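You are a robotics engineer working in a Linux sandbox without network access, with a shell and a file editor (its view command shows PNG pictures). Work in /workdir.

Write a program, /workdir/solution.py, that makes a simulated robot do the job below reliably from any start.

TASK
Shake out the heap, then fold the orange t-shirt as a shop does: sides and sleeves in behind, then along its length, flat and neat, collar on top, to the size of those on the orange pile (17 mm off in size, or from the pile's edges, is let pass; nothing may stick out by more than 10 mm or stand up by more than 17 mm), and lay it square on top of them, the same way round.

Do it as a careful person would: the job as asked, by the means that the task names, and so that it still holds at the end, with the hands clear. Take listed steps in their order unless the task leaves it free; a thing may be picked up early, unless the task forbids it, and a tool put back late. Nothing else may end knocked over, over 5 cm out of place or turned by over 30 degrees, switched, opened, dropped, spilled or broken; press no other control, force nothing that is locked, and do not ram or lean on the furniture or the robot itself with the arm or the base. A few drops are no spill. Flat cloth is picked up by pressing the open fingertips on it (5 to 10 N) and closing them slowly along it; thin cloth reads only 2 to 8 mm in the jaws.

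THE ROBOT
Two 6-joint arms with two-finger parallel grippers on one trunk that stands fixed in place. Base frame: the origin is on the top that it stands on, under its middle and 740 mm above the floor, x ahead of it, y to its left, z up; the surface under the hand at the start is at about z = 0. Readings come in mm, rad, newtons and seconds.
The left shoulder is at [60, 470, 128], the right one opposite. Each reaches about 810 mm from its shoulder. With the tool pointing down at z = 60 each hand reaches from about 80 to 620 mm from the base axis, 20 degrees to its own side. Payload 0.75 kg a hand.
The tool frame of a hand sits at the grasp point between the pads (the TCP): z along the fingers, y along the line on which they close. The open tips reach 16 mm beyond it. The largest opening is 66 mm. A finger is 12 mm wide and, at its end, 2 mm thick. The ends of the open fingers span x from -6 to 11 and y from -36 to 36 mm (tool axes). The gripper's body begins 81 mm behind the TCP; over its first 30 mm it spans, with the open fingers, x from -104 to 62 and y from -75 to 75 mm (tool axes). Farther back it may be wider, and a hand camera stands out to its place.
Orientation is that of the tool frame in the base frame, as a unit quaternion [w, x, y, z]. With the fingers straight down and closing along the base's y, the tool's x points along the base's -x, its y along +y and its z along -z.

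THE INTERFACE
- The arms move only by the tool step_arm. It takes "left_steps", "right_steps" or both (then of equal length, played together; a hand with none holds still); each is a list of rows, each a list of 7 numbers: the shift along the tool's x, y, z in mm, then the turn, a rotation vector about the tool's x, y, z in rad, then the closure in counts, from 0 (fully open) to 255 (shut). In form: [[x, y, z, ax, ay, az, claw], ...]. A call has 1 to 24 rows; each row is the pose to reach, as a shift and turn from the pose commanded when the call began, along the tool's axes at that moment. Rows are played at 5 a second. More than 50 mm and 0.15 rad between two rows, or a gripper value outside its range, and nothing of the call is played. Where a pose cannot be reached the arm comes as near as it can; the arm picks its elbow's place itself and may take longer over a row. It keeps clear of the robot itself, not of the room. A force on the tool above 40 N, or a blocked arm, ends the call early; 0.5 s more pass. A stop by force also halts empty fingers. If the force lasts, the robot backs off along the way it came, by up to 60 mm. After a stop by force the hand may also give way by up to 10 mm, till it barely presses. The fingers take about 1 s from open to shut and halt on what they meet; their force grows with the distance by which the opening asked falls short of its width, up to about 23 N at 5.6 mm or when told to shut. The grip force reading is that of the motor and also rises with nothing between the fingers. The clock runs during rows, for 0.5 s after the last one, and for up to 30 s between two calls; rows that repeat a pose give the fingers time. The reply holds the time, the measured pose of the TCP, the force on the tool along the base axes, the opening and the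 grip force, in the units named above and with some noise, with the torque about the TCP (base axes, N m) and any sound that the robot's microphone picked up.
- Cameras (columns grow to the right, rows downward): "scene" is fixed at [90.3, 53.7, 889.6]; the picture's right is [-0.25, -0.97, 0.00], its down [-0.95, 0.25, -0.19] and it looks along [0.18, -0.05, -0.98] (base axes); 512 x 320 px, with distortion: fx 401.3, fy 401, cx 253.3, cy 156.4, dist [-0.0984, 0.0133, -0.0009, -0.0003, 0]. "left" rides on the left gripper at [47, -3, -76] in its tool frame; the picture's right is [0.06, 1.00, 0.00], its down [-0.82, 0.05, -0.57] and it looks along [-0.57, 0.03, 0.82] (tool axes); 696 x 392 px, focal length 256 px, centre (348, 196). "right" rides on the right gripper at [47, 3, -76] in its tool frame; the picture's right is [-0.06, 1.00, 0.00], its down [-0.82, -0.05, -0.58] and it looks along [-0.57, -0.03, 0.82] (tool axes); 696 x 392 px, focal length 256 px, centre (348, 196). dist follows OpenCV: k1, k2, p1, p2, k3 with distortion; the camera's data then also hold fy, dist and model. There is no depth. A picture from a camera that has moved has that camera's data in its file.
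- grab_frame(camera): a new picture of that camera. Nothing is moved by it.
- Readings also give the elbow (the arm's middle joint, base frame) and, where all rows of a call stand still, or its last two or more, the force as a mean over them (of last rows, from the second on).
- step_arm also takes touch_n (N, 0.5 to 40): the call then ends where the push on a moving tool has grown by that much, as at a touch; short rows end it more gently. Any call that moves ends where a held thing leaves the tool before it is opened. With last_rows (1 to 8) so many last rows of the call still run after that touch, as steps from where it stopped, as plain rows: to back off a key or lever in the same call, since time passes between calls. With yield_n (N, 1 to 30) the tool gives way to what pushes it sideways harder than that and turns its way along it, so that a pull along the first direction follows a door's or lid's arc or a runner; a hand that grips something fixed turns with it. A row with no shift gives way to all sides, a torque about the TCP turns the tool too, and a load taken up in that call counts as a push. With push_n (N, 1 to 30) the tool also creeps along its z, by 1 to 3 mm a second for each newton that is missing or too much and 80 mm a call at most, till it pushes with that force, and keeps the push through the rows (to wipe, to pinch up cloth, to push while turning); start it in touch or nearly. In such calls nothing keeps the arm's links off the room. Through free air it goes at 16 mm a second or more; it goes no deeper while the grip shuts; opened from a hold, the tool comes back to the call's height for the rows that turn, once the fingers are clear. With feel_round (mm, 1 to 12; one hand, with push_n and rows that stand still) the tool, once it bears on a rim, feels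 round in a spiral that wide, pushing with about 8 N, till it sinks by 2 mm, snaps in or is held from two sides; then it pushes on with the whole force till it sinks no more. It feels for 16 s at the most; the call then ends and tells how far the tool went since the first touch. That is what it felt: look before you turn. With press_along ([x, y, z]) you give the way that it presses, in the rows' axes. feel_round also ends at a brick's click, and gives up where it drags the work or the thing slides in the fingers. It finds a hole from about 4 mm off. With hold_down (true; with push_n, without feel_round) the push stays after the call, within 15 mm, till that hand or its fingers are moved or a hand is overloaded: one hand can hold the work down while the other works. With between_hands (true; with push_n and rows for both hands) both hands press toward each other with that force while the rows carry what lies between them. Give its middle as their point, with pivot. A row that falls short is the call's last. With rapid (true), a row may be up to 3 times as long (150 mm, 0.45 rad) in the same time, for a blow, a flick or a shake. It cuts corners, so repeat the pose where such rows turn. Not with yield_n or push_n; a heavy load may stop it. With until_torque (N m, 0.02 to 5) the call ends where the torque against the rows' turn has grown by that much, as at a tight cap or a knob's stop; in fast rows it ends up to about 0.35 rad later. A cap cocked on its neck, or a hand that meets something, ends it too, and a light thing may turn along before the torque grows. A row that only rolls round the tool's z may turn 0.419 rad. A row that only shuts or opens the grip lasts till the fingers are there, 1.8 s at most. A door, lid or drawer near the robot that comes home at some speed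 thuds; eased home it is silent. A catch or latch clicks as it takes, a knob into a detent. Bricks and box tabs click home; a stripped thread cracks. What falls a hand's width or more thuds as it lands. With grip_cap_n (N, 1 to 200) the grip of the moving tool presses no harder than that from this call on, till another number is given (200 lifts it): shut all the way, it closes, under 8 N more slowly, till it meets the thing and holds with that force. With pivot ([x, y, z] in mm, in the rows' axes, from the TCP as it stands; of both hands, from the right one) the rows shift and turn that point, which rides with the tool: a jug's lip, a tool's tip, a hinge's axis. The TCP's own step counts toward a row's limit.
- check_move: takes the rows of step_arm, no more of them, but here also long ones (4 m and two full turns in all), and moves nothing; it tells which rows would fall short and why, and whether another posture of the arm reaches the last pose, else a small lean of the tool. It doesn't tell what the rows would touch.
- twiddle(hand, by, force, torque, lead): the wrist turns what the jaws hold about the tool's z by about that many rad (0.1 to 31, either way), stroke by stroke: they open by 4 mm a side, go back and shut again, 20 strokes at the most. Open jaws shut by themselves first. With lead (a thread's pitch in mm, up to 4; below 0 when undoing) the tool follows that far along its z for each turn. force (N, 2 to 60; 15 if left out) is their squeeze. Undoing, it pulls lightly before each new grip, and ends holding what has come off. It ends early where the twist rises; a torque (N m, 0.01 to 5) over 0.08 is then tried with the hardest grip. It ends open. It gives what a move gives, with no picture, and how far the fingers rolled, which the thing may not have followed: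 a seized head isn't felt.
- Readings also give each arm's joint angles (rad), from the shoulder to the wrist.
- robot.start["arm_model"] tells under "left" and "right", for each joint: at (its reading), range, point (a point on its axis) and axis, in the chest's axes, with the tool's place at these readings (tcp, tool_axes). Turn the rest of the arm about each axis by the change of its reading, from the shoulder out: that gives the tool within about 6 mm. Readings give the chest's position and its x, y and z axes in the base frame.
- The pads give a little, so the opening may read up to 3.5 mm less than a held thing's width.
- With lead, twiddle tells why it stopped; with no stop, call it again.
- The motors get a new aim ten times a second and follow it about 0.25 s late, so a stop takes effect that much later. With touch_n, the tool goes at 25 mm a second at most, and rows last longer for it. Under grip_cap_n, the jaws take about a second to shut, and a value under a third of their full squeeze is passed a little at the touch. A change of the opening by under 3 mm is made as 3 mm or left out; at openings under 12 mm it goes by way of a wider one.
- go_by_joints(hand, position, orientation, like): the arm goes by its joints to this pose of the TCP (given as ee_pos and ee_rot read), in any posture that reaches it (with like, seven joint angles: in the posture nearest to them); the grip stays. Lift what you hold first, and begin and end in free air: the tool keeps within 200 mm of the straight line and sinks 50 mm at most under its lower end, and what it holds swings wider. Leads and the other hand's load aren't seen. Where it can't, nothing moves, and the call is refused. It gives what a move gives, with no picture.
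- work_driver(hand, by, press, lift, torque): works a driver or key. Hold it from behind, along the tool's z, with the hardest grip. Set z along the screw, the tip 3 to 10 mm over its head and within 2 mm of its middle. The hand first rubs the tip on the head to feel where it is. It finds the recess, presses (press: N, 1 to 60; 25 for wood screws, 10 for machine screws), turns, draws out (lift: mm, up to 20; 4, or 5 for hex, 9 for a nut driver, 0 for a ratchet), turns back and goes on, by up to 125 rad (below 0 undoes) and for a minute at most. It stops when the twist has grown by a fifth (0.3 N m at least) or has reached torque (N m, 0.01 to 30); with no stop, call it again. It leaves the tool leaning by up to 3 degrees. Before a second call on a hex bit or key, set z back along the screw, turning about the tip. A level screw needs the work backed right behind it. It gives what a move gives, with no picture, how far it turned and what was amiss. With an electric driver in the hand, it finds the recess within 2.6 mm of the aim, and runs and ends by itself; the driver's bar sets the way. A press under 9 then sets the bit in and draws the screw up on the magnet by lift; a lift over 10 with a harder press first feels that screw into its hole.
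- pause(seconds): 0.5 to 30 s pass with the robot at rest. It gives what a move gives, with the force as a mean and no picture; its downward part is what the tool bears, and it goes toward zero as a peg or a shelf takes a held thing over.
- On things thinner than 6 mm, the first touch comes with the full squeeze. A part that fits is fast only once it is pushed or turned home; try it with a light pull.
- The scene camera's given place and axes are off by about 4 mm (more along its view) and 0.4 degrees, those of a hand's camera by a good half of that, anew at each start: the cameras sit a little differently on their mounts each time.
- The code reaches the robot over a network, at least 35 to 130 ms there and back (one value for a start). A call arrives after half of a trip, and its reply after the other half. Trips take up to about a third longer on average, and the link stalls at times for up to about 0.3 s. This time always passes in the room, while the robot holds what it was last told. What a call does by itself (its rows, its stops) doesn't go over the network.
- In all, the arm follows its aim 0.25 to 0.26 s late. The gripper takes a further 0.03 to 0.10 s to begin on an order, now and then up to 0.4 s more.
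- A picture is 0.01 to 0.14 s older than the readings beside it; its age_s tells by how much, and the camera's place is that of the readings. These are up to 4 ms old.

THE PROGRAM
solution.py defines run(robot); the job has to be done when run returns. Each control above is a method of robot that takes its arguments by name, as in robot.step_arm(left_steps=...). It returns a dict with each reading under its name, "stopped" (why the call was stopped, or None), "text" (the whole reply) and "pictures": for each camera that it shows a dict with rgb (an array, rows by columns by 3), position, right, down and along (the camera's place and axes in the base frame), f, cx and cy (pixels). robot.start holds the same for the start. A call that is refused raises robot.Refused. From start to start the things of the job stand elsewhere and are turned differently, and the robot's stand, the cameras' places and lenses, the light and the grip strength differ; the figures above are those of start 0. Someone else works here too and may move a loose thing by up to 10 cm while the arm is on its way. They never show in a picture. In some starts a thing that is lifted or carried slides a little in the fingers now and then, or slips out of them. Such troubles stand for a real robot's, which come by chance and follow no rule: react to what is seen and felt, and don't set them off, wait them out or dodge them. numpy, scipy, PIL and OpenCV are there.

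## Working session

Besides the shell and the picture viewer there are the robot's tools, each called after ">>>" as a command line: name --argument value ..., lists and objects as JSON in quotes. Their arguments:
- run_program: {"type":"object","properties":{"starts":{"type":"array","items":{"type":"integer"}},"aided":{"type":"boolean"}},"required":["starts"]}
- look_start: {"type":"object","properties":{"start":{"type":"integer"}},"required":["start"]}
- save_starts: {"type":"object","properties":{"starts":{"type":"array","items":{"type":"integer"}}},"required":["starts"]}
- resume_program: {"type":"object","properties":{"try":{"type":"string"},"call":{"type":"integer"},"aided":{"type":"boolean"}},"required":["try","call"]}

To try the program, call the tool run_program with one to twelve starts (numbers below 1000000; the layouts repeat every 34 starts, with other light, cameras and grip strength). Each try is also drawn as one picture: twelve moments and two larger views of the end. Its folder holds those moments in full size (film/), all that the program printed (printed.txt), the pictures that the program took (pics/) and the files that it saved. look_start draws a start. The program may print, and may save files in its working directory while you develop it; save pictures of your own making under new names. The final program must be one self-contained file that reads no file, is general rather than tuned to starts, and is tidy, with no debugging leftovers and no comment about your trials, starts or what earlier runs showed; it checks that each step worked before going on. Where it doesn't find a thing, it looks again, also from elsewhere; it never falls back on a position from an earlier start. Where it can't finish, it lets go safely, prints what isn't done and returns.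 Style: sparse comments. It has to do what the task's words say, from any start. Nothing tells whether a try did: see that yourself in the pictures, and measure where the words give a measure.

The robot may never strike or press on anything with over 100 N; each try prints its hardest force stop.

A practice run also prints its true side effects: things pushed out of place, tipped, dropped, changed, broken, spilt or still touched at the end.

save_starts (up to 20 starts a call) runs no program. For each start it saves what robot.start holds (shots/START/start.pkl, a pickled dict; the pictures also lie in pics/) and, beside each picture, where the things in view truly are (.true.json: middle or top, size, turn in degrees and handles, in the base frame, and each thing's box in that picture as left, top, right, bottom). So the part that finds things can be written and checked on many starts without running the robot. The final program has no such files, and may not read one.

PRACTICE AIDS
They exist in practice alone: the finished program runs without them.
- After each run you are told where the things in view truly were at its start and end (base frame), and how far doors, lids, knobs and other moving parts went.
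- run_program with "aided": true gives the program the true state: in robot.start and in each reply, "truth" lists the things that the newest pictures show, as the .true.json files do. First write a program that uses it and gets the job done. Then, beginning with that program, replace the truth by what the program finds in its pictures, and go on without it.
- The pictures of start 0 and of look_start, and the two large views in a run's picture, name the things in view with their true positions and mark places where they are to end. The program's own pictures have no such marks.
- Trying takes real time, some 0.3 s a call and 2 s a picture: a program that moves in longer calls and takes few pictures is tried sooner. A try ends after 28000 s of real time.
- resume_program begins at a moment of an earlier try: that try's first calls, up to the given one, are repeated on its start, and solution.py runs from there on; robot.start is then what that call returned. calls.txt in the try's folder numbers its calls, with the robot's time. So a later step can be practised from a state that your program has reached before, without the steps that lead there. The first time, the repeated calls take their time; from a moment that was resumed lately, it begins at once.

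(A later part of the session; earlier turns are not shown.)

```bash
cd /workdir; cat g/a_core.py g/e_hands.py g/z_debug.py
```

```text
"""Shakes out a t-shirt, folds it as a shop does and lays it on the pile. Lengths in mm, angles in rad."""
import contextlib
import itertools
import math
import re

import cv2
import numpy as np
from scipy.spatial.transform import Rotation

HANDS = ("left", "right")
SIDE = {"left": 1, "right": -1}
SHOULDER = {"left": np.array([60.0, 470.0, 128.0]), "right": np.array([60.0, -470.0, 128.0])}
MAST_TOP = np.array([-140.0, 0.0, 680.0])
X, Y = np.eye(2)
DOWN = np.diag([-1.0, 1.0, -1.0])
OPEN, SHUT = 0, 255
TIP = 16.0
EYE = np.array([47.0, 0.0, -92.0])
# The gripper and wrist as balls, in tool axes from the fingertips.
BALLS = np.array([(0, 57, -112), (0, -57, -112), (-80, 0, -120), (-80, 0, -152), (40, 0, -100), (0, 0, -120), (0, 0, -170), (0, 0, -216)], float)
RADII = np.array([24, 24, 29, 30, 24, 40, 40, 42], float)

# Landmarks of the flat shirt as (from the hem, from the centre line).
HEM, ARMPIT, CUFF_LOW, CUFF, SEAM, COLLAR, NAPE = np.array(
    [(0, 154), (250, 150), (238, 180), (305, 232), (385, 150), (430, 58), (414, 0)], float)
# Length and width of a folded shirt, of the pile's outline without the collar's points, and of the board under it.
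FOLDED, PILE, BOARD = np.array([(229, 189), (219, 187), (280, 230)], float)
PILE_TOP = 50.0
# The size folded to, and how far from the fold a folded shirt turns when it is towed by that.
LENGTH, WIDTH, AXLE = 233.0, 181.0, 155.0


class Failed(Exception):
    pass


def vec(*a):
    return np.array(a, float)


def xyz(p, z):
    return vec(p[0], p[1], z)


def norm(v):
    return np.linalg.norm(v, axis=-1)


def unit(v):
    return v / max(norm(v), 1e-9)


def wrap(a):
    return (a + math.pi) % (2 * math.pi) - math.pi


def heading(a):
    return np.stack([np.cos(a), np.sin(a)], -1)


def angle_of(v):
    return np.arctan2(v[..., 1], v[..., 0])


def left_of(u):
    return np.stack([-u[..., 1], u[..., 0]], -1)


def turned(v, angle):
    return math.cos(angle) * v + math.sin(angle) * left_of(v)


def counts(width):
    return SHUT * (1 - width / 66)


def spin(axes, *angles):
    angles = np.stack(np.broadcast_arrays(*angles), -1)
    return Rotation.from_euler(axes, angles.reshape(-1, len(axes))).as_matrix().reshape(*angles.shape[:-1], 3, 3)


def tool(yaw, pitch=0.0):
    """Tool axes facing `yaw`, jaws closing across it, the fingers swung forward by `pitch`."""
    return spin("ZY", yaw, -pitch) @ DOWN


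def edge_tool(yaw, facing, lean, pitch=0.0):
    """Jaws closing along `yaw`, the fingers leaning that way; facing +1 faces to the right of it."""
    return spin("ZY", yaw, -lean) @ tool(-facing * math.pi / 2, pitch)


def swung(R, toward, angle):
    """The tool axes R with the fingers swung toward a level direction."""
    return Rotation.from_rotvec(angle * vec(toward[1], -toward[0], 0)).as_matrix() @ R


def turn_between(a, b):
    return Rotation.from_matrix(a.T @ b).as_rotvec()


class Frame:
    """Table axes: v points along `yaw`, u to the left of it."""

    def __init__(self, origin, yaw):
        self.origin, self.yaw = np.asarray(origin, float), yaw
        self.v = heading(yaw)
        self.u = left_of(self.v)

    def at(self, s, t):
        return self.origin + np.multiply.outer(s, self.u) + np.multiply.outer(t, self.v)

    def of(self, p):
        return (p - self.origin) @ self.u, (p - self.origin) @ self.v

    def moved(self, s, t=0.0, turn=0.0):
        return Frame(self.origin + np.asarray(s)[..., None] * self.u + np.asarray(t)[..., None] * self.v, self.yaw + turn)

    def ways(self, ways):
        """Fingertips and tool axes given in this frame's axes, in the base's."""
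        tips, R, cost = ways
        Q = spin("ZY", self.yaw, 0)[..., None, :, :]
        return (Q @ tips[..., None])[..., 0] + (self.origin @ np.eye(2, 3))[..., None, :], Q @ R, cost


class Pose:
    """Where the fingertips are, the tool's axes and the closure."""

    def __init__(self, tip, R, grip=SHUT):
        self.tip, self.R, self.grip = np.array(tip, float), np.array(R, float), grip

    def but(self, by=(0, 0, 0), grip=None):
        return Pose(self.tip + by, self.R, self.grip if grip is None else grip)

    def toward(self, other, t):
        R = self.R @ Rotation.from_rotvec(t * turn_between(self.R, other.R)).as_matrix()
        return Pose(self.tip + t * (other.tip - self.tip), R, self.grip + t * (other.grip - self.grip))

    @property
    def tcp(self):
        return self.tip - TIP * self.R[:, 2]


class Arms:
    """Base-frame motion on top of step_arm. When mirrored, left and right swap in all that is read and sent."""

    def __init__(self, robot):
        self.robot, self.now = robot, robot.start
        self.flip, self.name = vec(1, 1, 1), {h: h for h in HANDS}
        self.cmd = {h: self.measured(h, OPEN if self.opening(h) > 30 else SHUT) for h in HANDS}

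    def mirror(self):
        m = vec(1, -1, 1)
        other = dict(zip(HANDS, HANDS[::-1]))
        self.flip, self.name = self.flip * m, {h: self.name[other[h]] for h in HANDS}
        self.cmd = {other[h]: Pose(P.tip * m, P.R * np.outer(m, m), P.grip) for h, P in self.cmd.items()}

    def read(self, h, what):
        return np.array(self.now[f"{self.name[h]}_{what}"], float)

    def measured(self, h, grip=SHUT):
        R = Rotation.from_quat(np.roll(self.read(h, "ee_rot"), -1)).as_matrix() * np.outer(self.flip, self.flip)
        return Pose(self.read(h, "ee_pos") * self.flip + TIP * R[:, 2], R, grip)

    def tip(self, h):
        return self.measured(h).tip

    def force(self, h):
        return self.read(h, "force") * self.flip

    def opening(self, h):
        return float(self.read(h, "opening"))

    def picture(self, camera):
        camera = self.name.get(camera, camera)
        cam = dict(self.robot.grab_frame(camera=camera)["pictures"][camera])
        return {**cam, **{k: np.array(cam[k], float) * self.flip for k in ("position", "right", "down", "along")}}

    def rows(self, legs, step, turn):
        """Cuts legs ({hand: Pose}, with an optional least row count "n") into rows."""
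        hands = [h for h in HANDS if any(h in leg for leg in legs)]
        at, rows = {h: self.cmd[h] for h in hands}, []
        for leg in legs:
            to = {h: leg.get(h, at[h]) for h in hands}
            n = max([leg.get("n", 1)] + [math.ceil(max(
                norm(to[h].tcp - at[h].tcp) / step, norm(turn_between(at[h].R, to[h].R)) / turn) - 1e-6) for h in hands])
            rows += [{h: at[h].toward(to[h], (k + 1) / n) for h in hands} for k in range(n)]
            at = to
        return rows

    def go(self, *legs, **options):
        """Plays the legs; False if the arms were stopped or fell short."""
        step, turn = (135, 0.4) if options.get("rapid") else (44, 0.135)
        rows = [{h: within_reach(h, P) for h, P in row.items()} for row in self.rows(legs, step, turn)]
        rows = self.rows(rows, step + 4, turn + 0.01)
        return all(self.play(rows[k:k + 24], **options) for k in range(0, len(rows), 24))

    def play(self, rows, **options):
        steps = {}
        for h in rows[0]:
            c = self.cmd[h]
            steps[self.name[h] + "_steps"] = [
                [*map(float, c.R.T @ (r[h].tcp - c.tcp) * self.flip),
                 *map(float, turn_between(c.R, r[h].R) * self.flip * self.flip[1]), int(round(r[h].grip))] for r in rows]
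        way = options.get("press_along", vec(0, 0, 1))
        if "press_along" in options:
            options["press_along"] = [float(v) for v in way * self.flip]
        self.now = self.robot.step_arm(**steps, **options)
        stopped, text = self.now["stopped"], self.now["text"]
        short = [int(k) for k in re.findall(r"out of reach[^\n]*?row (\d+)", text)]
        for h in rows[0]:
            last = rows[min(short) - 1 if short else -1][h]
            if stopped or self.name[h] + " hand out of reach" in text:
                last = self.measured(h, last.grip)
            elif "push_n" in options:
                down = last.R @ way
                last = last.but(by=down * (self.tip(h)[2] - 9 - last.tip[2]) / down[2])
            self.cmd[h] = last
        trace(self, rows, options)  # DEBUG
        return not (stopped or short)


def seen(found, what):
    if found is None:
        raise Failed(f"{what} is not to be seen")
    return found


class Hands(Arms):
    """Takes hold of cloth, carries it and lets it go."""

    def __init__(self, robot):
        super().__init__(robot)
        self.room, self.holding, self.laid = Room(), set(), False
        self.aim = self.room.aim
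        # Where each hand's readings put a point, less where the scene camera puts it.
        self.offset = {h: vec(0, 0) for h in HANDS}

    def move(self, *legs, **options):
        """Plays the legs; where an arm falls short, it goes on with those that follow."""
        legs = [self.room.apart(leg) for leg in legs]

        def distance(leg):
            return max(norm(self.tip(h) - leg[h].tip) for h in HANDS if h in leg)

        for attempt in range(3):
            arrived = self.go(*legs, **options)
            if any(self.opening(h) < 1.2 for h in self.holding):
                raise Failed("the shirt slipped out of a hand")
            if arrived or distance(legs[-1]) < 15:
                return
            if attempt and self.now["stopped"]:
                break
            legs = legs[np.argmin([distance(leg) for leg in legs]) + 1:] or legs[-1:]
        if distance(legs[-1]) > 30:
            raise Failed("an arm did not get where it should")

    def travel(self, poses, *then):
        """Goes through free air, each hand swinging round its shoulder and rolling the way that its wrist can."""
        n = 2 + int(max(norm(P.tip - self.cmd[h].tip) for h, P in poses.items()) / 90)
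        legs = [{} for _ in range(n - 1)]
        for h, P in poses.items():
            ends = []
            for Q in (self.cmd[h], P):
                out = (Q.tip - SHOULDER[h])[:2]
                yaw = angle_of(out) + wrap(math.atan2(-Q.R[1, 0] - Q.R[0, 1], Q.R[1, 1] - Q.R[0, 0]) - angle_of(out))
                ends.append((vec(angle_of(out), norm(out), yaw), Pose(Q.tip, spin("ZY", -yaw, 0) @ Q.R, Q.grip)))
            (a, A), (b, B) = ends
            for k, leg in enumerate(legs, 1):
                (bearing, radius, yaw), M = a + (b - a) * k / n, A.toward(B, k / n)
                z = max(M.tip[2], min(190, 100 + 50 * min(k, n - k))) if n > 4 else M.tip[2]
                leg[h] = self.room.clear(h, Pose(xyz(SHOULDER[h][:2] + radius * heading(bearing), z), spin("ZY", yaw, 0) @ M.R, P.grip))
        self.move(*legs, poses, *then)

    def park(self, hands=HANDS):
        poses = {h: Pose((300, 530 * SIDE[h], 250), tool(-0.9 * SIDE[h]), OPEN) for h in hands}
        poses = {h: P for h, P in poses.items() if norm(self.cmd[h].tip - P.tip) > 5}
        if poses:
            self.travel(poses)

    def settle(self, tips):
        """Brings the fingertips as they are read to these places."""
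        poses = {h: self.aim(h, self.cmd[h].tip + np.clip(p - self.tip(h), -30, 30), self.cmd[h].R) for h, p in tips.items()}
        self.go({**self.room.apart(poses), "n": 2})

    def hover(self, poses, height=24):
        legs = [{h: P.but(by=(0, 0, z)) for h, P in poses.items()} for z in (height + 20, height)]
        if any(norm(self.cmd[h].tip - P.tip) > 90 for h, P in poses.items()):
            self.travel({h: self.aim(h, P.tip + (0, 0, 110), P.R, P.grip) for h, P in poses.items()}, *legs)
        else:
            self.move(*legs)
        # A press leaves the arm's aim at an unknown height, so take it anew from the readings.
        for h in poses:
            self.cmd[h] = self.cmd[h].but(by=(0, 0, self.tip(h)[2] - 3 - self.cmd[h].tip[2]))

    def locate(self, h, view, site, first):
        """Where the hand's own camera puts the site's edge point."""
        close = Map([Picture(self.picture(h))], min(view.z, 6))
        if first:
            self.offset[h] = shift_between(view, close, site.edge, self.offset[h])
        edge, n = site.edge + self.offset[h], site.inward
        rim = close.edge(edge + 22 * n, -n, 8, 60)
        log("    align", h, np.round(self.offset[h]), "rim", rim and round((rim[0] - edge) @ n, 1))  # DEBUG
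        return rim[0] if rim and abs((rim[0] - edge) @ n) < (6 if first else 30) else edge

    def press_and_shut(self, poses, force, scoops):
        """Presses the open fingertips down at these poses and shuts them slowly along what they rest on."""
        options, above = {"push_n": force}, {}
        for h, P in poses.items():
            up = P.R[:, 2] / P.R[2, 2]
            if len(poses) == 1:
                up, options["press_along"] = vec(0, 0, 1), -self.cmd[h].R[2]
            above[h] = P.but(by=13 * up + xyz(np.clip(self.cmd[h].tip - self.tip(h), -6, 6), 0))
        legs = [{**above, "n": 2}, {**above, "n": 6}]
        for k in range(1, 10):
            t = min(k / 7, 1)
            legs.append({h: P.but(by=t * xyz(scoops[h], -33 * (1 - P.grip / SHUT) * abs(P.R[2, 1])) + 0.8 * (-1) ** k * P.R[:, 0],
                                  grip=P.grip + t * (SHUT - P.grip)) for h, P in above.items()})
        if not self.go(*legs, **options):
            self.go({**{h: self.cmd[h].but(grip=SHUT, by=(0, 0, -6)) for h in poses}, "n": 2})

    def grab(self, view, sites, lift=30):
        """Grips at the sites and lifts. Gives, by hand, the edge point beside the tips and how far inside it they shut."""
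        todo, grips = dict(sites), {}
        for attempt in range(3):
            poses = {h: P.but(grip=counts(todo[h].width)) for h, P in self.room.best({h: s.ways() for h, s in todo.items()}).items()}
            self.hover({h: P.but(by=xyz(self.offset[h], 0)) for h, P in poses.items()})
            edges = {h: self.locate(h, view, s, attempt == 0) if view else s.edge + self.offset[h] for h, s in todo.items()}
            self.press_and_shut({h: P.but(by=xyz(edges[h] - todo[h].edge, 0)) for h, P in poses.items()}, 5 + attempt,
                                {h: s.scoop * s.inward for h, s in todo.items()})
            for h, s in todo.items():
                depth = (self.tip(h)[:2] - edges[h]) @ s.inward
                grips[h] = self.tip(h)[:2] - depth * s.inward, depth
            self.go({h: within_reach(h, Pose(xyz(self.cmd[h].tip, s.z + lift), self.cmd[h].R)) for h, s in todo.items()})
            for h in todo:  # DEBUG
                self.picture(h)  # DEBUG
                log("GRIP", h, "op", self.opening(h), "in", round(grips[h][1]), "side", round((grips[h][0] - edges[h]) @ left_of(todo[h].inward)))  # DEBUG
            self.holding |= {h for h in todo if self.opening(h) >= 1.2}
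            todo = {h: s for h, s in todo.items() if h not in self.holding}
            if not todo:
                return grips
            for s in todo.values():
                s.width, s.depth, s.lean = min(s.width + 6, 64), s.depth + 4, (0.3, 0.0, 0.0)[attempt]
        raise Failed("the fingers did not get the cloth")

    def release(self, outward, width=32, back=32):
        """Opens the jaws, the lower finger staying where it is, and draws them out level."""
        self.holding -= set(outward)
        opened = {h: self.cmd[h].but(grip=counts(width), by=xyz(3 * d, 0) + 0.4 * width * self.cmd[h].R[2, 1] * self.cmd[h].R[:, 1])
                  for h, d in outward.items()}
        clear = {}
        for h, P in opened.items():
            tip = P.tip + xyz(back * outward[h], 10)
            if self.room.off_board(tip[:2]) < 22:
                tip[2] = max(tip[2], np.interp(self.room.off_board(tip[:2]), (0, 22), (72, 35)))
            clear[h] = self.aim(h, tip, P.R, P.grip)
        self.go({**opened, "n": 2}, self.room.apart({**clear, "n": 3}))
        self.rise(outward)

    def rise(self, hands):
        up = {}
        for h in hands:
            P = self.cmd[h]
            out = (P.tip - SHOULDER[h])[:2]
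            up[h] = self.aim(h, P.tip + xyz(unit(out) * np.interp(norm(out), (120, 170, 700, 770), (50, 0, 0, -60)), 90), P.R, P.grip)
        self.go(self.room.apart(up))

    def shake(self, *shifts):
        top = {h: self.cmd[h] for h in HANDS}
        self.move(*[{h: P.but(by=by) for h, P in top.items()} for by in (*shifts, (0, 0, 0), (0, 0, 0))], rapid=True)

    def stretch(self, limit):
        """Draws the hands apart until the cloth between them pulls; gives their distance as commanded."""
        for step in range(6):
            span = (self.tip("left") - self.tip("right")) * (1, 1, 0)
            pull = (self.force("right") - self.force("left")) @ unit(span) / 2
            log("    stretch", round(norm(span)), round(pull, 1))  # DEBUG
            if (pull > 4.5 and step) or norm(span) > limit:
                break
            self.move({h: self.cmd[h].but(by=SIDE[h] * (10 if norm(span) < limit - 50 else 5) * unit(span)) for h in HANDS})
        return norm((self.cmd["left"].tip - self.cmd["right"].tip)[:2])


import json
import time

T0 = time.time()
VAR = {"width": 56, "inset": 17, "open": 28, "free": 36, "cuff": 10, "sleeve": (26, 12), "roll": 26, "arc": 1.5, "high": 130, "climb": 1.0, "askew": 60, "rounds": 2,
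       "angle": math.pi / 2, "corner": 24, "bite": 56, "tilt": 270, "seam": 42, "far": 255, "loft": 0.8, "flip": 0.7, "apart": 4, "tuck": 0.6, "taut": 2, "land": 19}
VARIANTS = []
JOB = []


def log(*a):
    with open("log.txt", "a") as f:
        print(*a, file=f)


def tag(name):
    log("==", name, JOB[1])


def snap(job, name, *cams):
    job.picture("scene")
    tag(name)
    for cam in cams:
        job.picture(cam)


def begin(robot, job):
    JOB[:] = job, 0
    picture = job.picture

    def counted(camera):
        JOB[1] += camera == "scene"
        return picture(camera)
    job.picture = counted
    if VARIANTS:
        seed = int(np.asarray(robot.start["pictures"]["scene"]["position"]).dot([7, 13, 29]))
        VAR.update(VARIANTS[IDS.get(seed, seed) % len(VARIANTS)])
    globals()["AXLE"] = float(np.interp(VAR["high"], (85, 130, 170, 215), (125, 95, 70, 30)))
    log("VAR", VAR)


def trace(arms, rows, options):
    n = arms.now
    s = f"[t={n['time']:.1f} r={time.time()-T0:.0f}] {len(rows)}r {[k for k in options] or ''}"
    for h in rows[0]:
        w = rows[-1][h].tip
        s += f" | {h[0]} {np.round(w).astype(int).tolist()} e{np.round(arms.tip(h)-w).astype(int).tolist()} op {arms.opening(h)} F{np.round(arms.force(h)).astype(int).tolist()}"
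    log(s.replace(", ", ","))
    at = [{h: r.get(h, arms.cmd[h]) for h in HANDS} for r in rows]
    P = {h: (np.array([r[h].tip for r in at]), np.array([r[h].R for r in at])) for h in HANDS}
    m = {h: arms.room.margin(h, *P[h]) for h in rows[0]}
    m["gap"] = gap(*P.values())
    for k, v in m.items():
        if v.min() < 2:
            log("    TIGHT", k, round(v.min()), "row", v.argmin(), [at[v.argmin()][h].tip.round().tolist() for h in HANDS if k in (h, "gap")])
    for line in n["text"].split("\n"):
        if line and not line.startswith(("left_", "right_", "time", "chest", "left joints", "right joints")):
            log("    !", line)
    for t in n.get("truth") or []:
        if t["name"] == "orange t-shirt":
            log("    truth", str((np.array(t["own_corners"] + [t["neck"]]) * arms.flip).astype(int).tolist()).replace(" ", ""), "open", t["lies_open"], "top", t["top_z"])
    rec = {k: v for k, v in n.items() if k not in ("pictures", "text")}
    rec["cmd"] = {h: [arms.cmd[h].tip.tolist(), arms.cmd[h].R.tolist(), arms.cmd[h].grip] for h in HANDS}
    with open("data.jsonl", "a") as f:
        f.write(json.dumps(rec, default=lambda o: np.asarray(o).tolist()) + "\n")


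IDS = {}
```

```bash
cd /workdir; cat g/b_see.py g/c_find.py g/d_plan.py
```

```text
def project(cam, P):
    P = P - cam["position"]
    z = np.maximum(P @ cam["along"], 1e-3)
    x, y = P @ cam["right"] / z, P @ cam["down"] / z
    if cam.get("dist") is not None:
        k1, k2, p1, p2, k3 = cam["dist"]
        r2 = np.minimum(x * x + y * y, 2.0)
        g = 1 + r2 * (k1 + r2 * (k2 + r2 * k3))
        x, y = x * g + 2 * p1 * x * y + p2 * (r2 + 2 * x * x), y * g + p1 * (r2 + 2 * y * y) + 2 * p2 * x * y
    return np.stack([cam["f"] * x + cam["cx"], cam.get("fy", cam["f"]) * y + cam["cy"]], -1)


def patch(centre, radius, res=2.0, yaw=0.0):
    """A square grid of table points; its first index runs along `yaw`, its second to the left of that."""
    k = np.arange(-radius, radius + res / 2, res)
    return centre + k[:, None, None] * heading(yaw) + k[None, :, None] * left_of(heading(yaw))


def depth_in(P, centre, yaw, size):
    """How far points lie inside a rectangle; negative outside it."""
    d = heading(yaw)
    a, b = size[0] / 2 - abs((P - centre) @ d), size[1] / 2 - abs((P - centre) @ left_of(d))
    return np.where((a < 0) & (b < 0), -np.hypot(a, b), np.minimum(a, b))


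def climb(score, start, steps, rounds=5):
    """Pattern search for the maximum of `score`."""
    x, best = np.array(start, float), score(np.array(start, float))
    for steps in np.multiply.outer(0.5 ** np.arange(rounds), np.diag(steps)):
        for _ in range(12):
            value, y = max(((score(x + s), x + s) for s in (*steps, *-steps)), key=lambda o: o[0])
            if value <= best:
                break
            best, x = value, y
    return x, best


class Picture:
    """A camera picture sorted into layers: +1 where orange (or blue), -1 where not, 0 where the robot hides it."""

    def __init__(self, cam):
        self.cam = cam
        rgb = cv2.GaussianBlur(cam["rgb"].astype(np.float32), (0, 0), 0.7) + 3
        warm, bright = np.log(rgb[..., 0] / rgb[..., 2]), rgb.max(-1)
        light = np.percentile(bright, 85)
        plain = (bright > 0.45 * light) & (warm > -0.25) & (warm < 0.5)
        warm -= np.median(warm[plain]) if plain.sum() > 500 else 0.1
        orange, blue = np.clip((warm - 0.45) / 0.25, -1, 1), np.clip((-warm - 0.25) / 0.12, -1, 1)
        dark = (bright < 0.36 * light) & (orange < 0.5) & ((blue < 0.5) | (bright < 0.2 * light))
        dark = cv2.dilate(cv2.morphologyEx(dark.astype(np.uint8), cv2.MORPH_OPEN, np.ones((3, 3))), np.ones((5, 5)))
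        seen = 1 - dark.astype(np.float32)
        self.layers = {"orange": orange * seen, "blue": blue * seen, "seen": seen, "light": np.log(rgb[..., 0])}

    def at(self, P, z, layer="orange"):
        uv = project(self.cam, np.concatenate([P, np.full(P.shape[:-1] + (1,), z)], -1)).clip(-9, 9999).astype(np.float32)
        uv = uv.reshape(-1, P.shape[-2] if P.ndim > 1 else 1, 2)
        return cv2.remap(self.layers[layer], uv, None, cv2.INTER_LINEAR).reshape(P.shape[:-1])

    def lifted(self, P, z, to):
        """Where the sight lines to points at height z pass the height `to`."""
        eye = self.cam["position"]
        return eye[:2] + (P - eye[:2]) * (eye[2] - to) / (eye[2] - z)


class Map:
    """Pictures read as one map at height z: +1 on the shirt, -1 off it, 0 where none shows it."""

    def __init__(self, pictures, z=4.0, pile=None):
        self.pictures, self.z, self.pile = list(pictures), z, pile

    def at(self, P, layer="orange"):
        found, unseen = np.zeros(P.shape[:-1], np.float32), np.ones(P.shape[:-1], bool)
        for picture in self.pictures:
            value, seen = picture.at(P, self.z, layer), picture.at(P, self.z, "seen") > 0.99
            if self.pile and layer == "orange":
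                size = (self.pile.origin, self.pile.yaw, PILE + 30)
                value[np.maximum(depth_in(P, *size), depth_in(picture.lifted(P, self.z, PILE_TOP), *size)) > 0] = -1
            found[unseen & seen] = value[unseen & seen]
            unseen &= ~seen
        return found

    def add(self, picture, centre):
        """Adds a hand's picture, its camera turned so that it agrees with the others round `centre`."""
        P, cam = patch(centre, 200, 5.0), picture.cam
        known = self.at(P)

        def agreement(turn):
            Q = Rotation.from_rotvec(turn).as_matrix()
            picture.cam = {**cam, **{k: Q @ cam[k] for k in ("right", "down", "along")}}
            return (picture.at(P, self.z) * known - abs(picture.at(P, self.z) * known)).sum() - 3e3 * turn @ turn

        agreement(climb(agreement, (0, 0, 0), (0.04, 0.04, 0.04))[0])
        self.pictures.append(picture)

    def shows(self, P):
        return self.at(P, "seen") > 0.5

    def rim(self, inside, out, far=120):
        """Where the cloth ends on the way from `inside` along `out`; None if that is not seen."""
        s = self.at(inside + np.arange(0, far, 1.0)[:, None] * out)
        off = np.flatnonzero(np.convolve(s < -0.3, np.ones(6), "valid") == 6)
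        on = np.flatnonzero(s[:off[0]] > 0.2) if len(off) else []
        if not len(on) or off[0] - on[-1] > 8:
            return None
        return inside + (on[-1] + off[0]) / 2 * out

    def edge(self, inside, out, half, far=120):
        """A straight piece of outline as (point, outward normal), sought across +-half; None if not seen."""
        along = left_of(out)
        found = [self.rim(inside + s * along, out, far) for s in np.linspace(-half, half, 21)]
        found = np.array([p - inside for p in found if p is not None]).reshape(-1, 2)
        if len(found) < 8:
            return None
        s, d = found @ along, found @ out
        i, j = np.triu_indices(len(s), 3)
        slope = np.median((d[j] - d[i]) / (s[j] - s[i]))
        return inside + np.median(d - slope * s) * out, unit(out - slope * along)

    def outline(self, centre, radius, res=1.5):
        """The outline of the largest piece of cloth round `centre`; None if there is none."""
        mask = cv2.morphologyEx((self.at(patch(centre, radius, res)) > 0).astype(np.uint8), cv2.MORPH_OPEN, np.ones((3, 3)))
        largest = max(cv2.findContours(mask, cv2.RETR_EXTERNAL, cv2.CHAIN_APPROX_NONE)[0], key=cv2.contourArea, default=None)
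        if largest is None or cv2.contourArea(largest) * res**2 < 2500:
            return None
        return largest[:, 0, ::-1] * res - radius + centre


def meet(a, b):
    return np.linalg.solve(np.array([a[1], b[1]]), [a[0] @ a[1], b[0] @ b[1]])


def shift_between(wide, close, centre, guess, reach=34, radius=70):
    """How far from its place in `wide` the outline round `centre` lies in `close`."""
    near = patch(centre, radius)
    known = (wide.at(near) * np.exp(-norm(near - centre) ** 2 / (2 * 36.0**2))).astype(np.float32)
    shifts, best = patch(vec(0, 0), reach), (-np.inf, guess)
    for yaw in (0, -0.05, 0.05, -0.1, 0.1):
        seen = close.at(patch(centre + guess, radius + reach, yaw=yaw))
        fit = cv2.matchTemplate(seen, known, cv2.TM_CCORR) - cv2.matchTemplate(abs(seen), abs(known), cv2.TM_CCORR)
        fit = fit / (abs(known).sum() + 1) - 2e-5 * norm(shifts) ** 2 - 0.6 * yaw**2
        k = np.unravel_index(fit.argmax(), fit.shape)
        if fit[k] > best[0]:
            best = fit[k], guess + turned(shifts[k], yaw)
    return best[1]


def follow(before, after, F, guess):
    """Where the end of cloth at the origin of F has gone from one map to the next."""
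    s, t = np.meshgrid(np.arange(-150, 40, 3.0), np.arange(-130, 131, 3.0))
    known = before.at(F.at(s, t))

    def score(x):
        both = known * after.at(guess.moved(x[0], x[1], x[2] / 100).at(s, t))
        return (both - abs(both)).sum() - 0.02 * (x * x) @ (1, 1, 30)

    x = climb(score, (0, 0, 0), (12, 12, 6))[0]
    return guess.moved(x[0], x[1], x[2] / 100)


def find_limit(picture):
    """How far ahead the table reaches and whether a wall stands there; None if that is not seen."""
    xs = np.arange(400, 800, 2.0)
    P = np.stack(np.meshgrid(xs, np.arange(-420, 420, 6.0), indexing="ij"), -1)
    bare = (picture.at(P, 0) < -0.99) & (picture.at(P, 0, "blue") < -0.5)
    slope = np.diff(picture.at(P, 0, "light"), axis=0)
    light = np.cumsum([np.median(s[m]) if m.sum() > 5 else 0 for s, m in zip(slope, bare[1:] & bare[:-1])])
    fallen = np.flatnonzero(light[:-18] - light[18:] > 0.15)
    if not len(fallen):
        return None
    k = fallen[0] + 18
    low = k + np.argmin(light[k:k + 12])
    if light[k - 6] - light[k] > 0.12 and light[low:low + 12].max() - light[low] < 0.06:
        return xs[k], False
    return xs[low], True


def spot_pile(pictures):
    """A rough place for the pile, by the blue board under it; None if no board is in view."""
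    P, T = patch(vec(200, 0), 700, 6.0), patch(vec(0, 0), 198, 6.0)
    view = Map(pictures, 15)
    orange, blue = view.at(P), view.at(P, "blue")
    bare = ((orange < 0) & (blue < 0)).astype(np.float32)
    if (blue > 0.5).sum() < 25:
        return None
    best = (0, None)
    for yaw in np.arange(0, math.pi, 0.13):
        board, shirts = (np.clip(depth_in(T, 0, yaw, size) / 6 + 0.5, 0, 1).astype(np.float32) for size in (BOARD, PILE))
        rim, middle, wrong = (cv2.matchTemplate(a, b, cv2.TM_CCORR) for a, b in (
            (blue.clip(0), 2 * board - 3 * shirts), (orange.clip(0), shirts), (bare, board)))
        fit = np.minimum(rim + 0.3 * middle, 4 * np.minimum(rim, middle)) - wrong
        k = np.unravel_index(fit.argmax(), fit.shape)
        if fit[k] > best[0]:
            best = fit[k], Frame(P[k[0] + 33, k[1] + 33], yaw)
    return best[1]


def fit_pile(picture, guess, near=None, trust=1.0):
    """The pile's frame that best explains its silhouette, all round or close to one point, and the share of it seen."""
    P = patch(guess.origin, 200, 2.5) if near is None else patch(near, 110, 2.0)
    P = P[abs(depth_in(picture.lifted(P, 30, 30), guess.origin, guess.yaw, PILE)) < 60]
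    weight = 1.0 if near is None else np.exp(-norm(P - near) ** 2 / (2 * 55.0**2))
    seen, levels = picture.at(P[None], 30)[0] * weight, [picture.lifted(P, 30, z) for z in (19, 41)]
    pivot = guess.origin if near is None else near

    def frame(x):
        return Frame(pivot + x[:2] + turned(guess.origin - pivot, x[2] / 100), guess.yaw + x[2] / 100)

    def score(x):
        F = frame(x)
        depth = np.maximum(*(depth_in(Q, F.origin, F.yaw, PILE) for Q in levels))
        return seen @ np.clip(depth / 4, -1, 1) - 0.02 * trust * (x * x) @ (1, 1, 3)

    F = frame(climb(score, (0, 0, 0), (8, 8, 6))[0])
    rim = abs(depth_in(P, F.origin, F.yaw, PILE)) < 12
    return F, float((picture.at(P[None], 30, "seen")[0][rim] > 0.5).mean()) if rim.any() else 0.0


def toward_collar(picture, pile):
    """The pile's frame with v toward the collar, which is the end that shows dark lines."""
    lines = []
    for F in (pile, Frame(pile.origin, wrap(pile.yaw + math.pi))):
        P = patch(F.at(0, 60), 36, 1.5, F.yaw)
        light = picture.at(P, PILE_TOP, "light")
        light = cv2.GaussianBlur(light, (0, 0), 1.5) - cv2.GaussianBlur(light, (0, 0), 5)
        cloth = cv2.erode(picture.at(P, PILE_TOP), np.ones((17, 17))) > 0.5
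        lines.append((light[cloth].std() if cloth.mean() > 0.2 else 0.015, F))
    log("collar lines", [round(float(v), 4) for v, _ in lines])  # DEBUG
    return max(lines, key=lambda o: o[0])[1]


def farthest_ends(outline):
    hull = cv2.convexHull(outline.astype(np.float32))[:, 0].astype(float)
    i, j = np.unravel_index(norm(hull[:, None] - hull).argmax(), (len(hull),) * 2)
    return hull[i], hull[j]


def corner(view, tip, radius=32):
    """The middle of the cloth round a corner of its outline."""
    P = patch(tip, radius)
    P = P[(view.at(P) > 0) & (norm(P - tip) < radius)]
    return P.mean(0) if len(P) else tip


def fit_shirt(view, guess):
    """The frame (origin in the middle of the hem) that fits the shirt's far half, and how well, up to 1."""
    line = np.array([(0, 0), HEM, ARMPIT, CUFF_LOW, CUFF, SEAM, COLLAR])
    marks, signs = [], []
    for a, b, weight in zip(line, line[1:], (0.7, 1, 0.3, 0.3, 0.5, 1)):
        along = a + np.arange(0, 1, 6 / norm(b - a))[:, None] * (b - a)
        for off in (-26, -14, -5, 5, 14, 26):
            marks.append(along + off * left_of(unit(b - a)))
            signs.append(np.full(len(along), -weight * np.sign(off)))
    marks, signs = np.concatenate(marks), np.concatenate(signs)
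    middle = guess.at(200, 120)

    def frame(x):
        return Frame(middle + x[:2] + turned(guess.origin - middle, x[2] / 200), guess.yaw + x[2] / 200)

    def score(x):
        return view.at(frame(x).at(*marks.T)) @ signs / abs(signs).sum()

    starts = sorted(itertools.product(range(-100, 101, 25), range(-100, 101, 25), range(-120, 121, 30)), key=lambda x: -score(vec(*x)))
    x, fit = max((climb(score, x, (10, 10, 10), 4) for x in starts[:4]), key=lambda o: o[1])
    return frame(x), fit


def collar_point(outline, F, t):
    """The point of the collar that stands out most, looked for about `t` from the frame's axis."""
    s, across = F.of(outline)
    return outline[np.argmax(np.where(abs(across - t) < 32, s + 0.05 * across, -1e9))]


def neckline(view, point, F):
    """How clearly the deep neckline of the shirt's front runs from the collar's far point."""
    best = 0.0
    for skew, depth in itertools.product((-0.15, 0, 0.15), (56, 64, 72)):
        G = Frame(point, F.yaw + skew)
        r, a = np.meshgrid(np.linspace(0.65, 1.4, 26), np.linspace(0.4, 1.15, 16))
        P = G.at(-depth * r * np.sin(a), 56 * (r * np.cos(a) - 1))
        light = cv2.blur(view.at(P, "light"), (3, 3))
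        for k in range(9, 16):
            dip = np.minimum(light[:, k - 7:k - 3].max(1), light[:, k + 4:k + 8].max(1)) - light[:, k]
            best = max(best, np.percentile(dip, 25))
    return best


def wrist_and_elbow(h, tip, R):
    """Where wrist and elbow are for a pose, and its margin to the arm's limits, roughly in mm."""
    w = tip - 216 * R[..., 2] - SHOULDER[h]
    d, r = norm(w), norm(w[..., :2])
    c = d.clip(50, 605)
    up = np.arctan2(w[..., 2], r) + np.arccos((306**2 + c * c - 300**2) / (2 * 306 * c))
    out, z = w * (1, 1, 0) / (r[..., None] + 1e-9), vec(0, 0, 1)
    elbow = 306 * (np.cos(up)[..., None] * out + np.sin(up)[..., None] * z)
    fore = (w * (c / d)[..., None] - elbow) / 300
    side = np.cross(z, out)
    along, across, over = ((a[..., None] * R).sum(-2) for a in (fore, side, np.cross(fore, side)))
    q2, q4 = math.pi / 2 - up - 0.196, np.arctan2(across[..., 2], -over[..., 2])
    q5, q6 = np.arccos(along[..., 2].clip(-1, 1)), np.arctan2(-along[..., 1], -along[..., 0])
    slack = np.min([602 - d, d - 196, r - 45, 300 * (1.21 - q2), 200 * (2.16 - q5), 200 * (q5 - 0.25),
                    200 * (2.6 - abs(q4)), 200 * (2.9 - abs(q6))], 0)
    return w + SHOULDER[h], elbow + SHOULDER[h], slack


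def body(tip, R):
    return tip[..., None, :] + BALLS @ np.swapaxes(R, -1, -2)


def gap(a, b):
    """The room between two grippers, each given as (tips, axes)."""
    return (norm(body(*a)[..., None, :] - body(*b)[..., None, :, :]) - RADII[:, None] - RADII).min((-1, -2))


def short_of(margin, wanted=20):
    return (wanted - margin).clip(0) + 3 * (-margin).clip(0)


def leanings(tip, R, step=0.4, most=1.2, dislike=25):
    """Ways to be at a place, as (tips, axes, costs): R itself and R leant to any side."""
    w = patch(vec(0, 0), most, step).reshape(-1, 2)
    w = np.pad(w[norm(w) < most + 0.05], ((0, 0), (0, 1)))
    return np.broadcast_to(tip, w.shape), Rotation.from_rotvec(w).as_matrix() @ R, dislike * norm(w)


def within_reach(h, P):
    if wrist_and_elbow(h, P.tip, P.R)[2] > 3:
        return P
    tips, R, cost = leanings(P.tip, P.R, 0.05)
    return Pose(P.tip, R[np.argmin(cost + 5 * short_of(wrist_and_elbow(h, tips, R)[2], 4))], P.grip)


class Site:
    """A place to grip, by a point of the cloth's edge and the way inward from it.

    With `facing` (+1 or -1) the outer finger goes under the edge; without, both fingers pinch `depth` inside it."""

    def __init__(self, edge, inward, facing=0, pitch=0.0, depth=15, width=44, lean=0.15, z=0.0, skew=0.24, scoop=0.0):
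        self.edge, self.inward, self.facing, self.z = np.array(edge, float), inward, facing, z
        self.pitch, self.depth, self.width, self.lean, self.skew, self.scoop = pitch, depth, width, lean, skew, scoop

    def ways(self, skews=5, pitches=17):
        skew, pitch = (a.ravel() for a in np.meshgrid(np.linspace(-self.skew, self.skew, skews), np.linspace(-0.8, 0.8, pitches)))
        yaw, cost = angle_of(self.inward) + skew, 7 * abs(skew) / self.skew + 12 * abs(pitch - self.pitch)
        if not self.facing:
            return np.tile(xyz(self.edge + self.depth * self.inward, self.z), (len(yaw), 1)), tool(yaw, pitch), cost
        R = edge_tool(yaw, self.facing, self.lean, pitch)
        return xyz(self.edge - 9 * self.inward, self.z) + self.facing * self.width / 2 * R[..., 1], R, cost


class Room:
    """What the hands and the shirt have to keep clear of."""

    def __init__(self):
        self.limit, self.wall, self.pile, self.top = 480.0, True, None, PILE_TOP

    def free(self, P, foot=100):
        """How far table points lie from the table's ends and from the robot's feet."""
        back = np.maximum(P[..., 0] + 40, 25 - self.off_board(P))
        return np.min([self.limit - P[..., 0], back, norm(P) - 48, *(norm(P - s[:2]) - foot for s in SHOULDER.values())], 0)

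    def off_board(self, P):
        return -depth_in(P, self.pile.origin, self.pile.yaw, BOARD)

    def surface(self, P):
        """The height at which cloth lies that hangs down from the pile."""
        return PILE_TOP * np.clip(1 + depth_in(P, self.pile.origin, self.pile.yaw, FOLDED + 30) / 80, 0, 1)

    def margin(self, h, tip, R):
        wrist, elbow, slack = wrist_and_elbow(h, tip, R)
        arm = wrist[..., None, :] + (elbow - wrist)[..., None, :] * vec(0.2, 0.33, 0.6)[:, None]
        C = np.concatenate([body(tip, R), arm], -2)
        flat, z = C[..., :2], C[..., 2]
        up = unit(MAST_TOP)
        far = [z + 12, norm(C - (C @ up)[..., None] * up) - 22, np.hypot((norm(flat) - 45).clip(0), (z - 50).clip(0)),
               *(np.hypot((norm(flat - s[:2]) - 68).clip(0), (z - 190).clip(0)) for s in SHOULDER.values())]
        if self.wall:
            far.append(self.limit - 5 - C[..., 0])
        if self.pile:
            beside = -depth_in(flat, self.pile.origin, self.pile.yaw, FOLDED)
            far.append(np.hypot(beside.clip(0), (z - self.top).clip(0)) + 6)
        foot = np.maximum(np.minimum(norm(tip[..., :2] - SHOULDER[h][:2]) - 112, norm(tip[..., :2]) - 55), tip[..., 2] - 90)
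        before_mast = np.maximum(wrist[..., 0] + 20, SIDE[h] * tip[..., 1])
        return np.min([slack, foot, before_mast, (np.min(far, 0) - np.append(RADII, (70, 70, 36))).min(-1)], 0)

    def strain(self, ways, F=None, via=((0, 0, 40),)):
        """How badly each choice among the hands' ways suits, come to by `via`; F holds the frames they are given in."""
        costs = []
        for h, way in ways.items():
            tips, R, cost = F.ways(way) if F else way
            costs.append(cost + short_of(np.min([self.margin(h, tips + by, R) for by in ((0, 0, 0), *via)], 0)))
        if len(ways) == 1:
            return costs[0][..., None]
        a, b = ways.values()
        return costs[0][..., :, None] + costs[1][..., None, :] + short_of(gap((a[0][:, None], a[1][:, None]), b[:2]), 14)

    def best(self, ways, **options):
        strain = self.strain(ways, **options)
        picks = np.unravel_index(strain.argmin(), strain.shape)
        log("    strain", round(strain.min()))  # DEBUG
        return {h: Pose(w[0][k], w[1][k]) for (h, w), k in zip(ways.items(), picks)}

    def aim(self, h, tip, R, grip=SHUT):
        """The pose with the fingertips at `tip`, leaning from R no more than reach and room demand."""
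        tips, R, cost = leanings(tip, R, 0.1)
        return Pose(tip, R[np.argmin(cost + short_of(self.margin(h, tips, R)))], grip)

    def clear(self, h, P):
        """The pose, shifted and leant as little as keeps the arm clear."""
        by = np.array(list(itertools.product(range(-120, 121, 40), range(-120, 121, 40), (0, 60))))
        tips, R, cost = leanings(P.tip, P.R, 0.2, 0.8)
        cost = cost + 0.2 * norm(by)[:, None] + short_of(self.margin(h, tips + by[:, None], np.broadcast_to(R, (len(by), *R.shape))))
        i, j = np.unravel_index(cost.argmin(), cost.shape)
        return Pose(P.tip + by[i], R[j], P.grip)

    def apart(self, leg):
        """The leg, with the two grippers leant away from each other if they would meet."""
        if not all(h in leg for h in HANDS) or gap(*((leg[h].tip, leg[h].R) for h in HANDS)) > 5:
            return leg
        poses = self.best({h: leanings(leg[h].tip, leg[h].R, 0.15, 0.6) for h in HANDS}, via=())
        return {**leg, **{h: P.but(grip=leg[h].grip) for h, P in poses.items()}}

    def place(self, cost, centre, yaw):
        """The frame round the preferred one that has the least cost."""
        best = vec(0, 0, 0)
        for span, n in (((200, 200, 0.6), (9, 9, 7)), ((36, 36, 0.14), (5, 5, 5))):
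            x = best + np.stack(np.meshgrid(*map(np.linspace, np.negative(span), span, n)), -1).reshape(-1, 3)
            total = cost(Frame(centre + x[:, :2], yaw + x[:, 2])) + 0.08 * norm(x[:, :2]) + 30 * abs(x[:, 2])
            best = x[total.argmin()]
        log("    place", np.round(centre + best[:2]), round(yaw + best[2], 2), "cost", round(total.min()))  # DEBUG
        return Frame(centre + best[:2], yaw + best[2])
```

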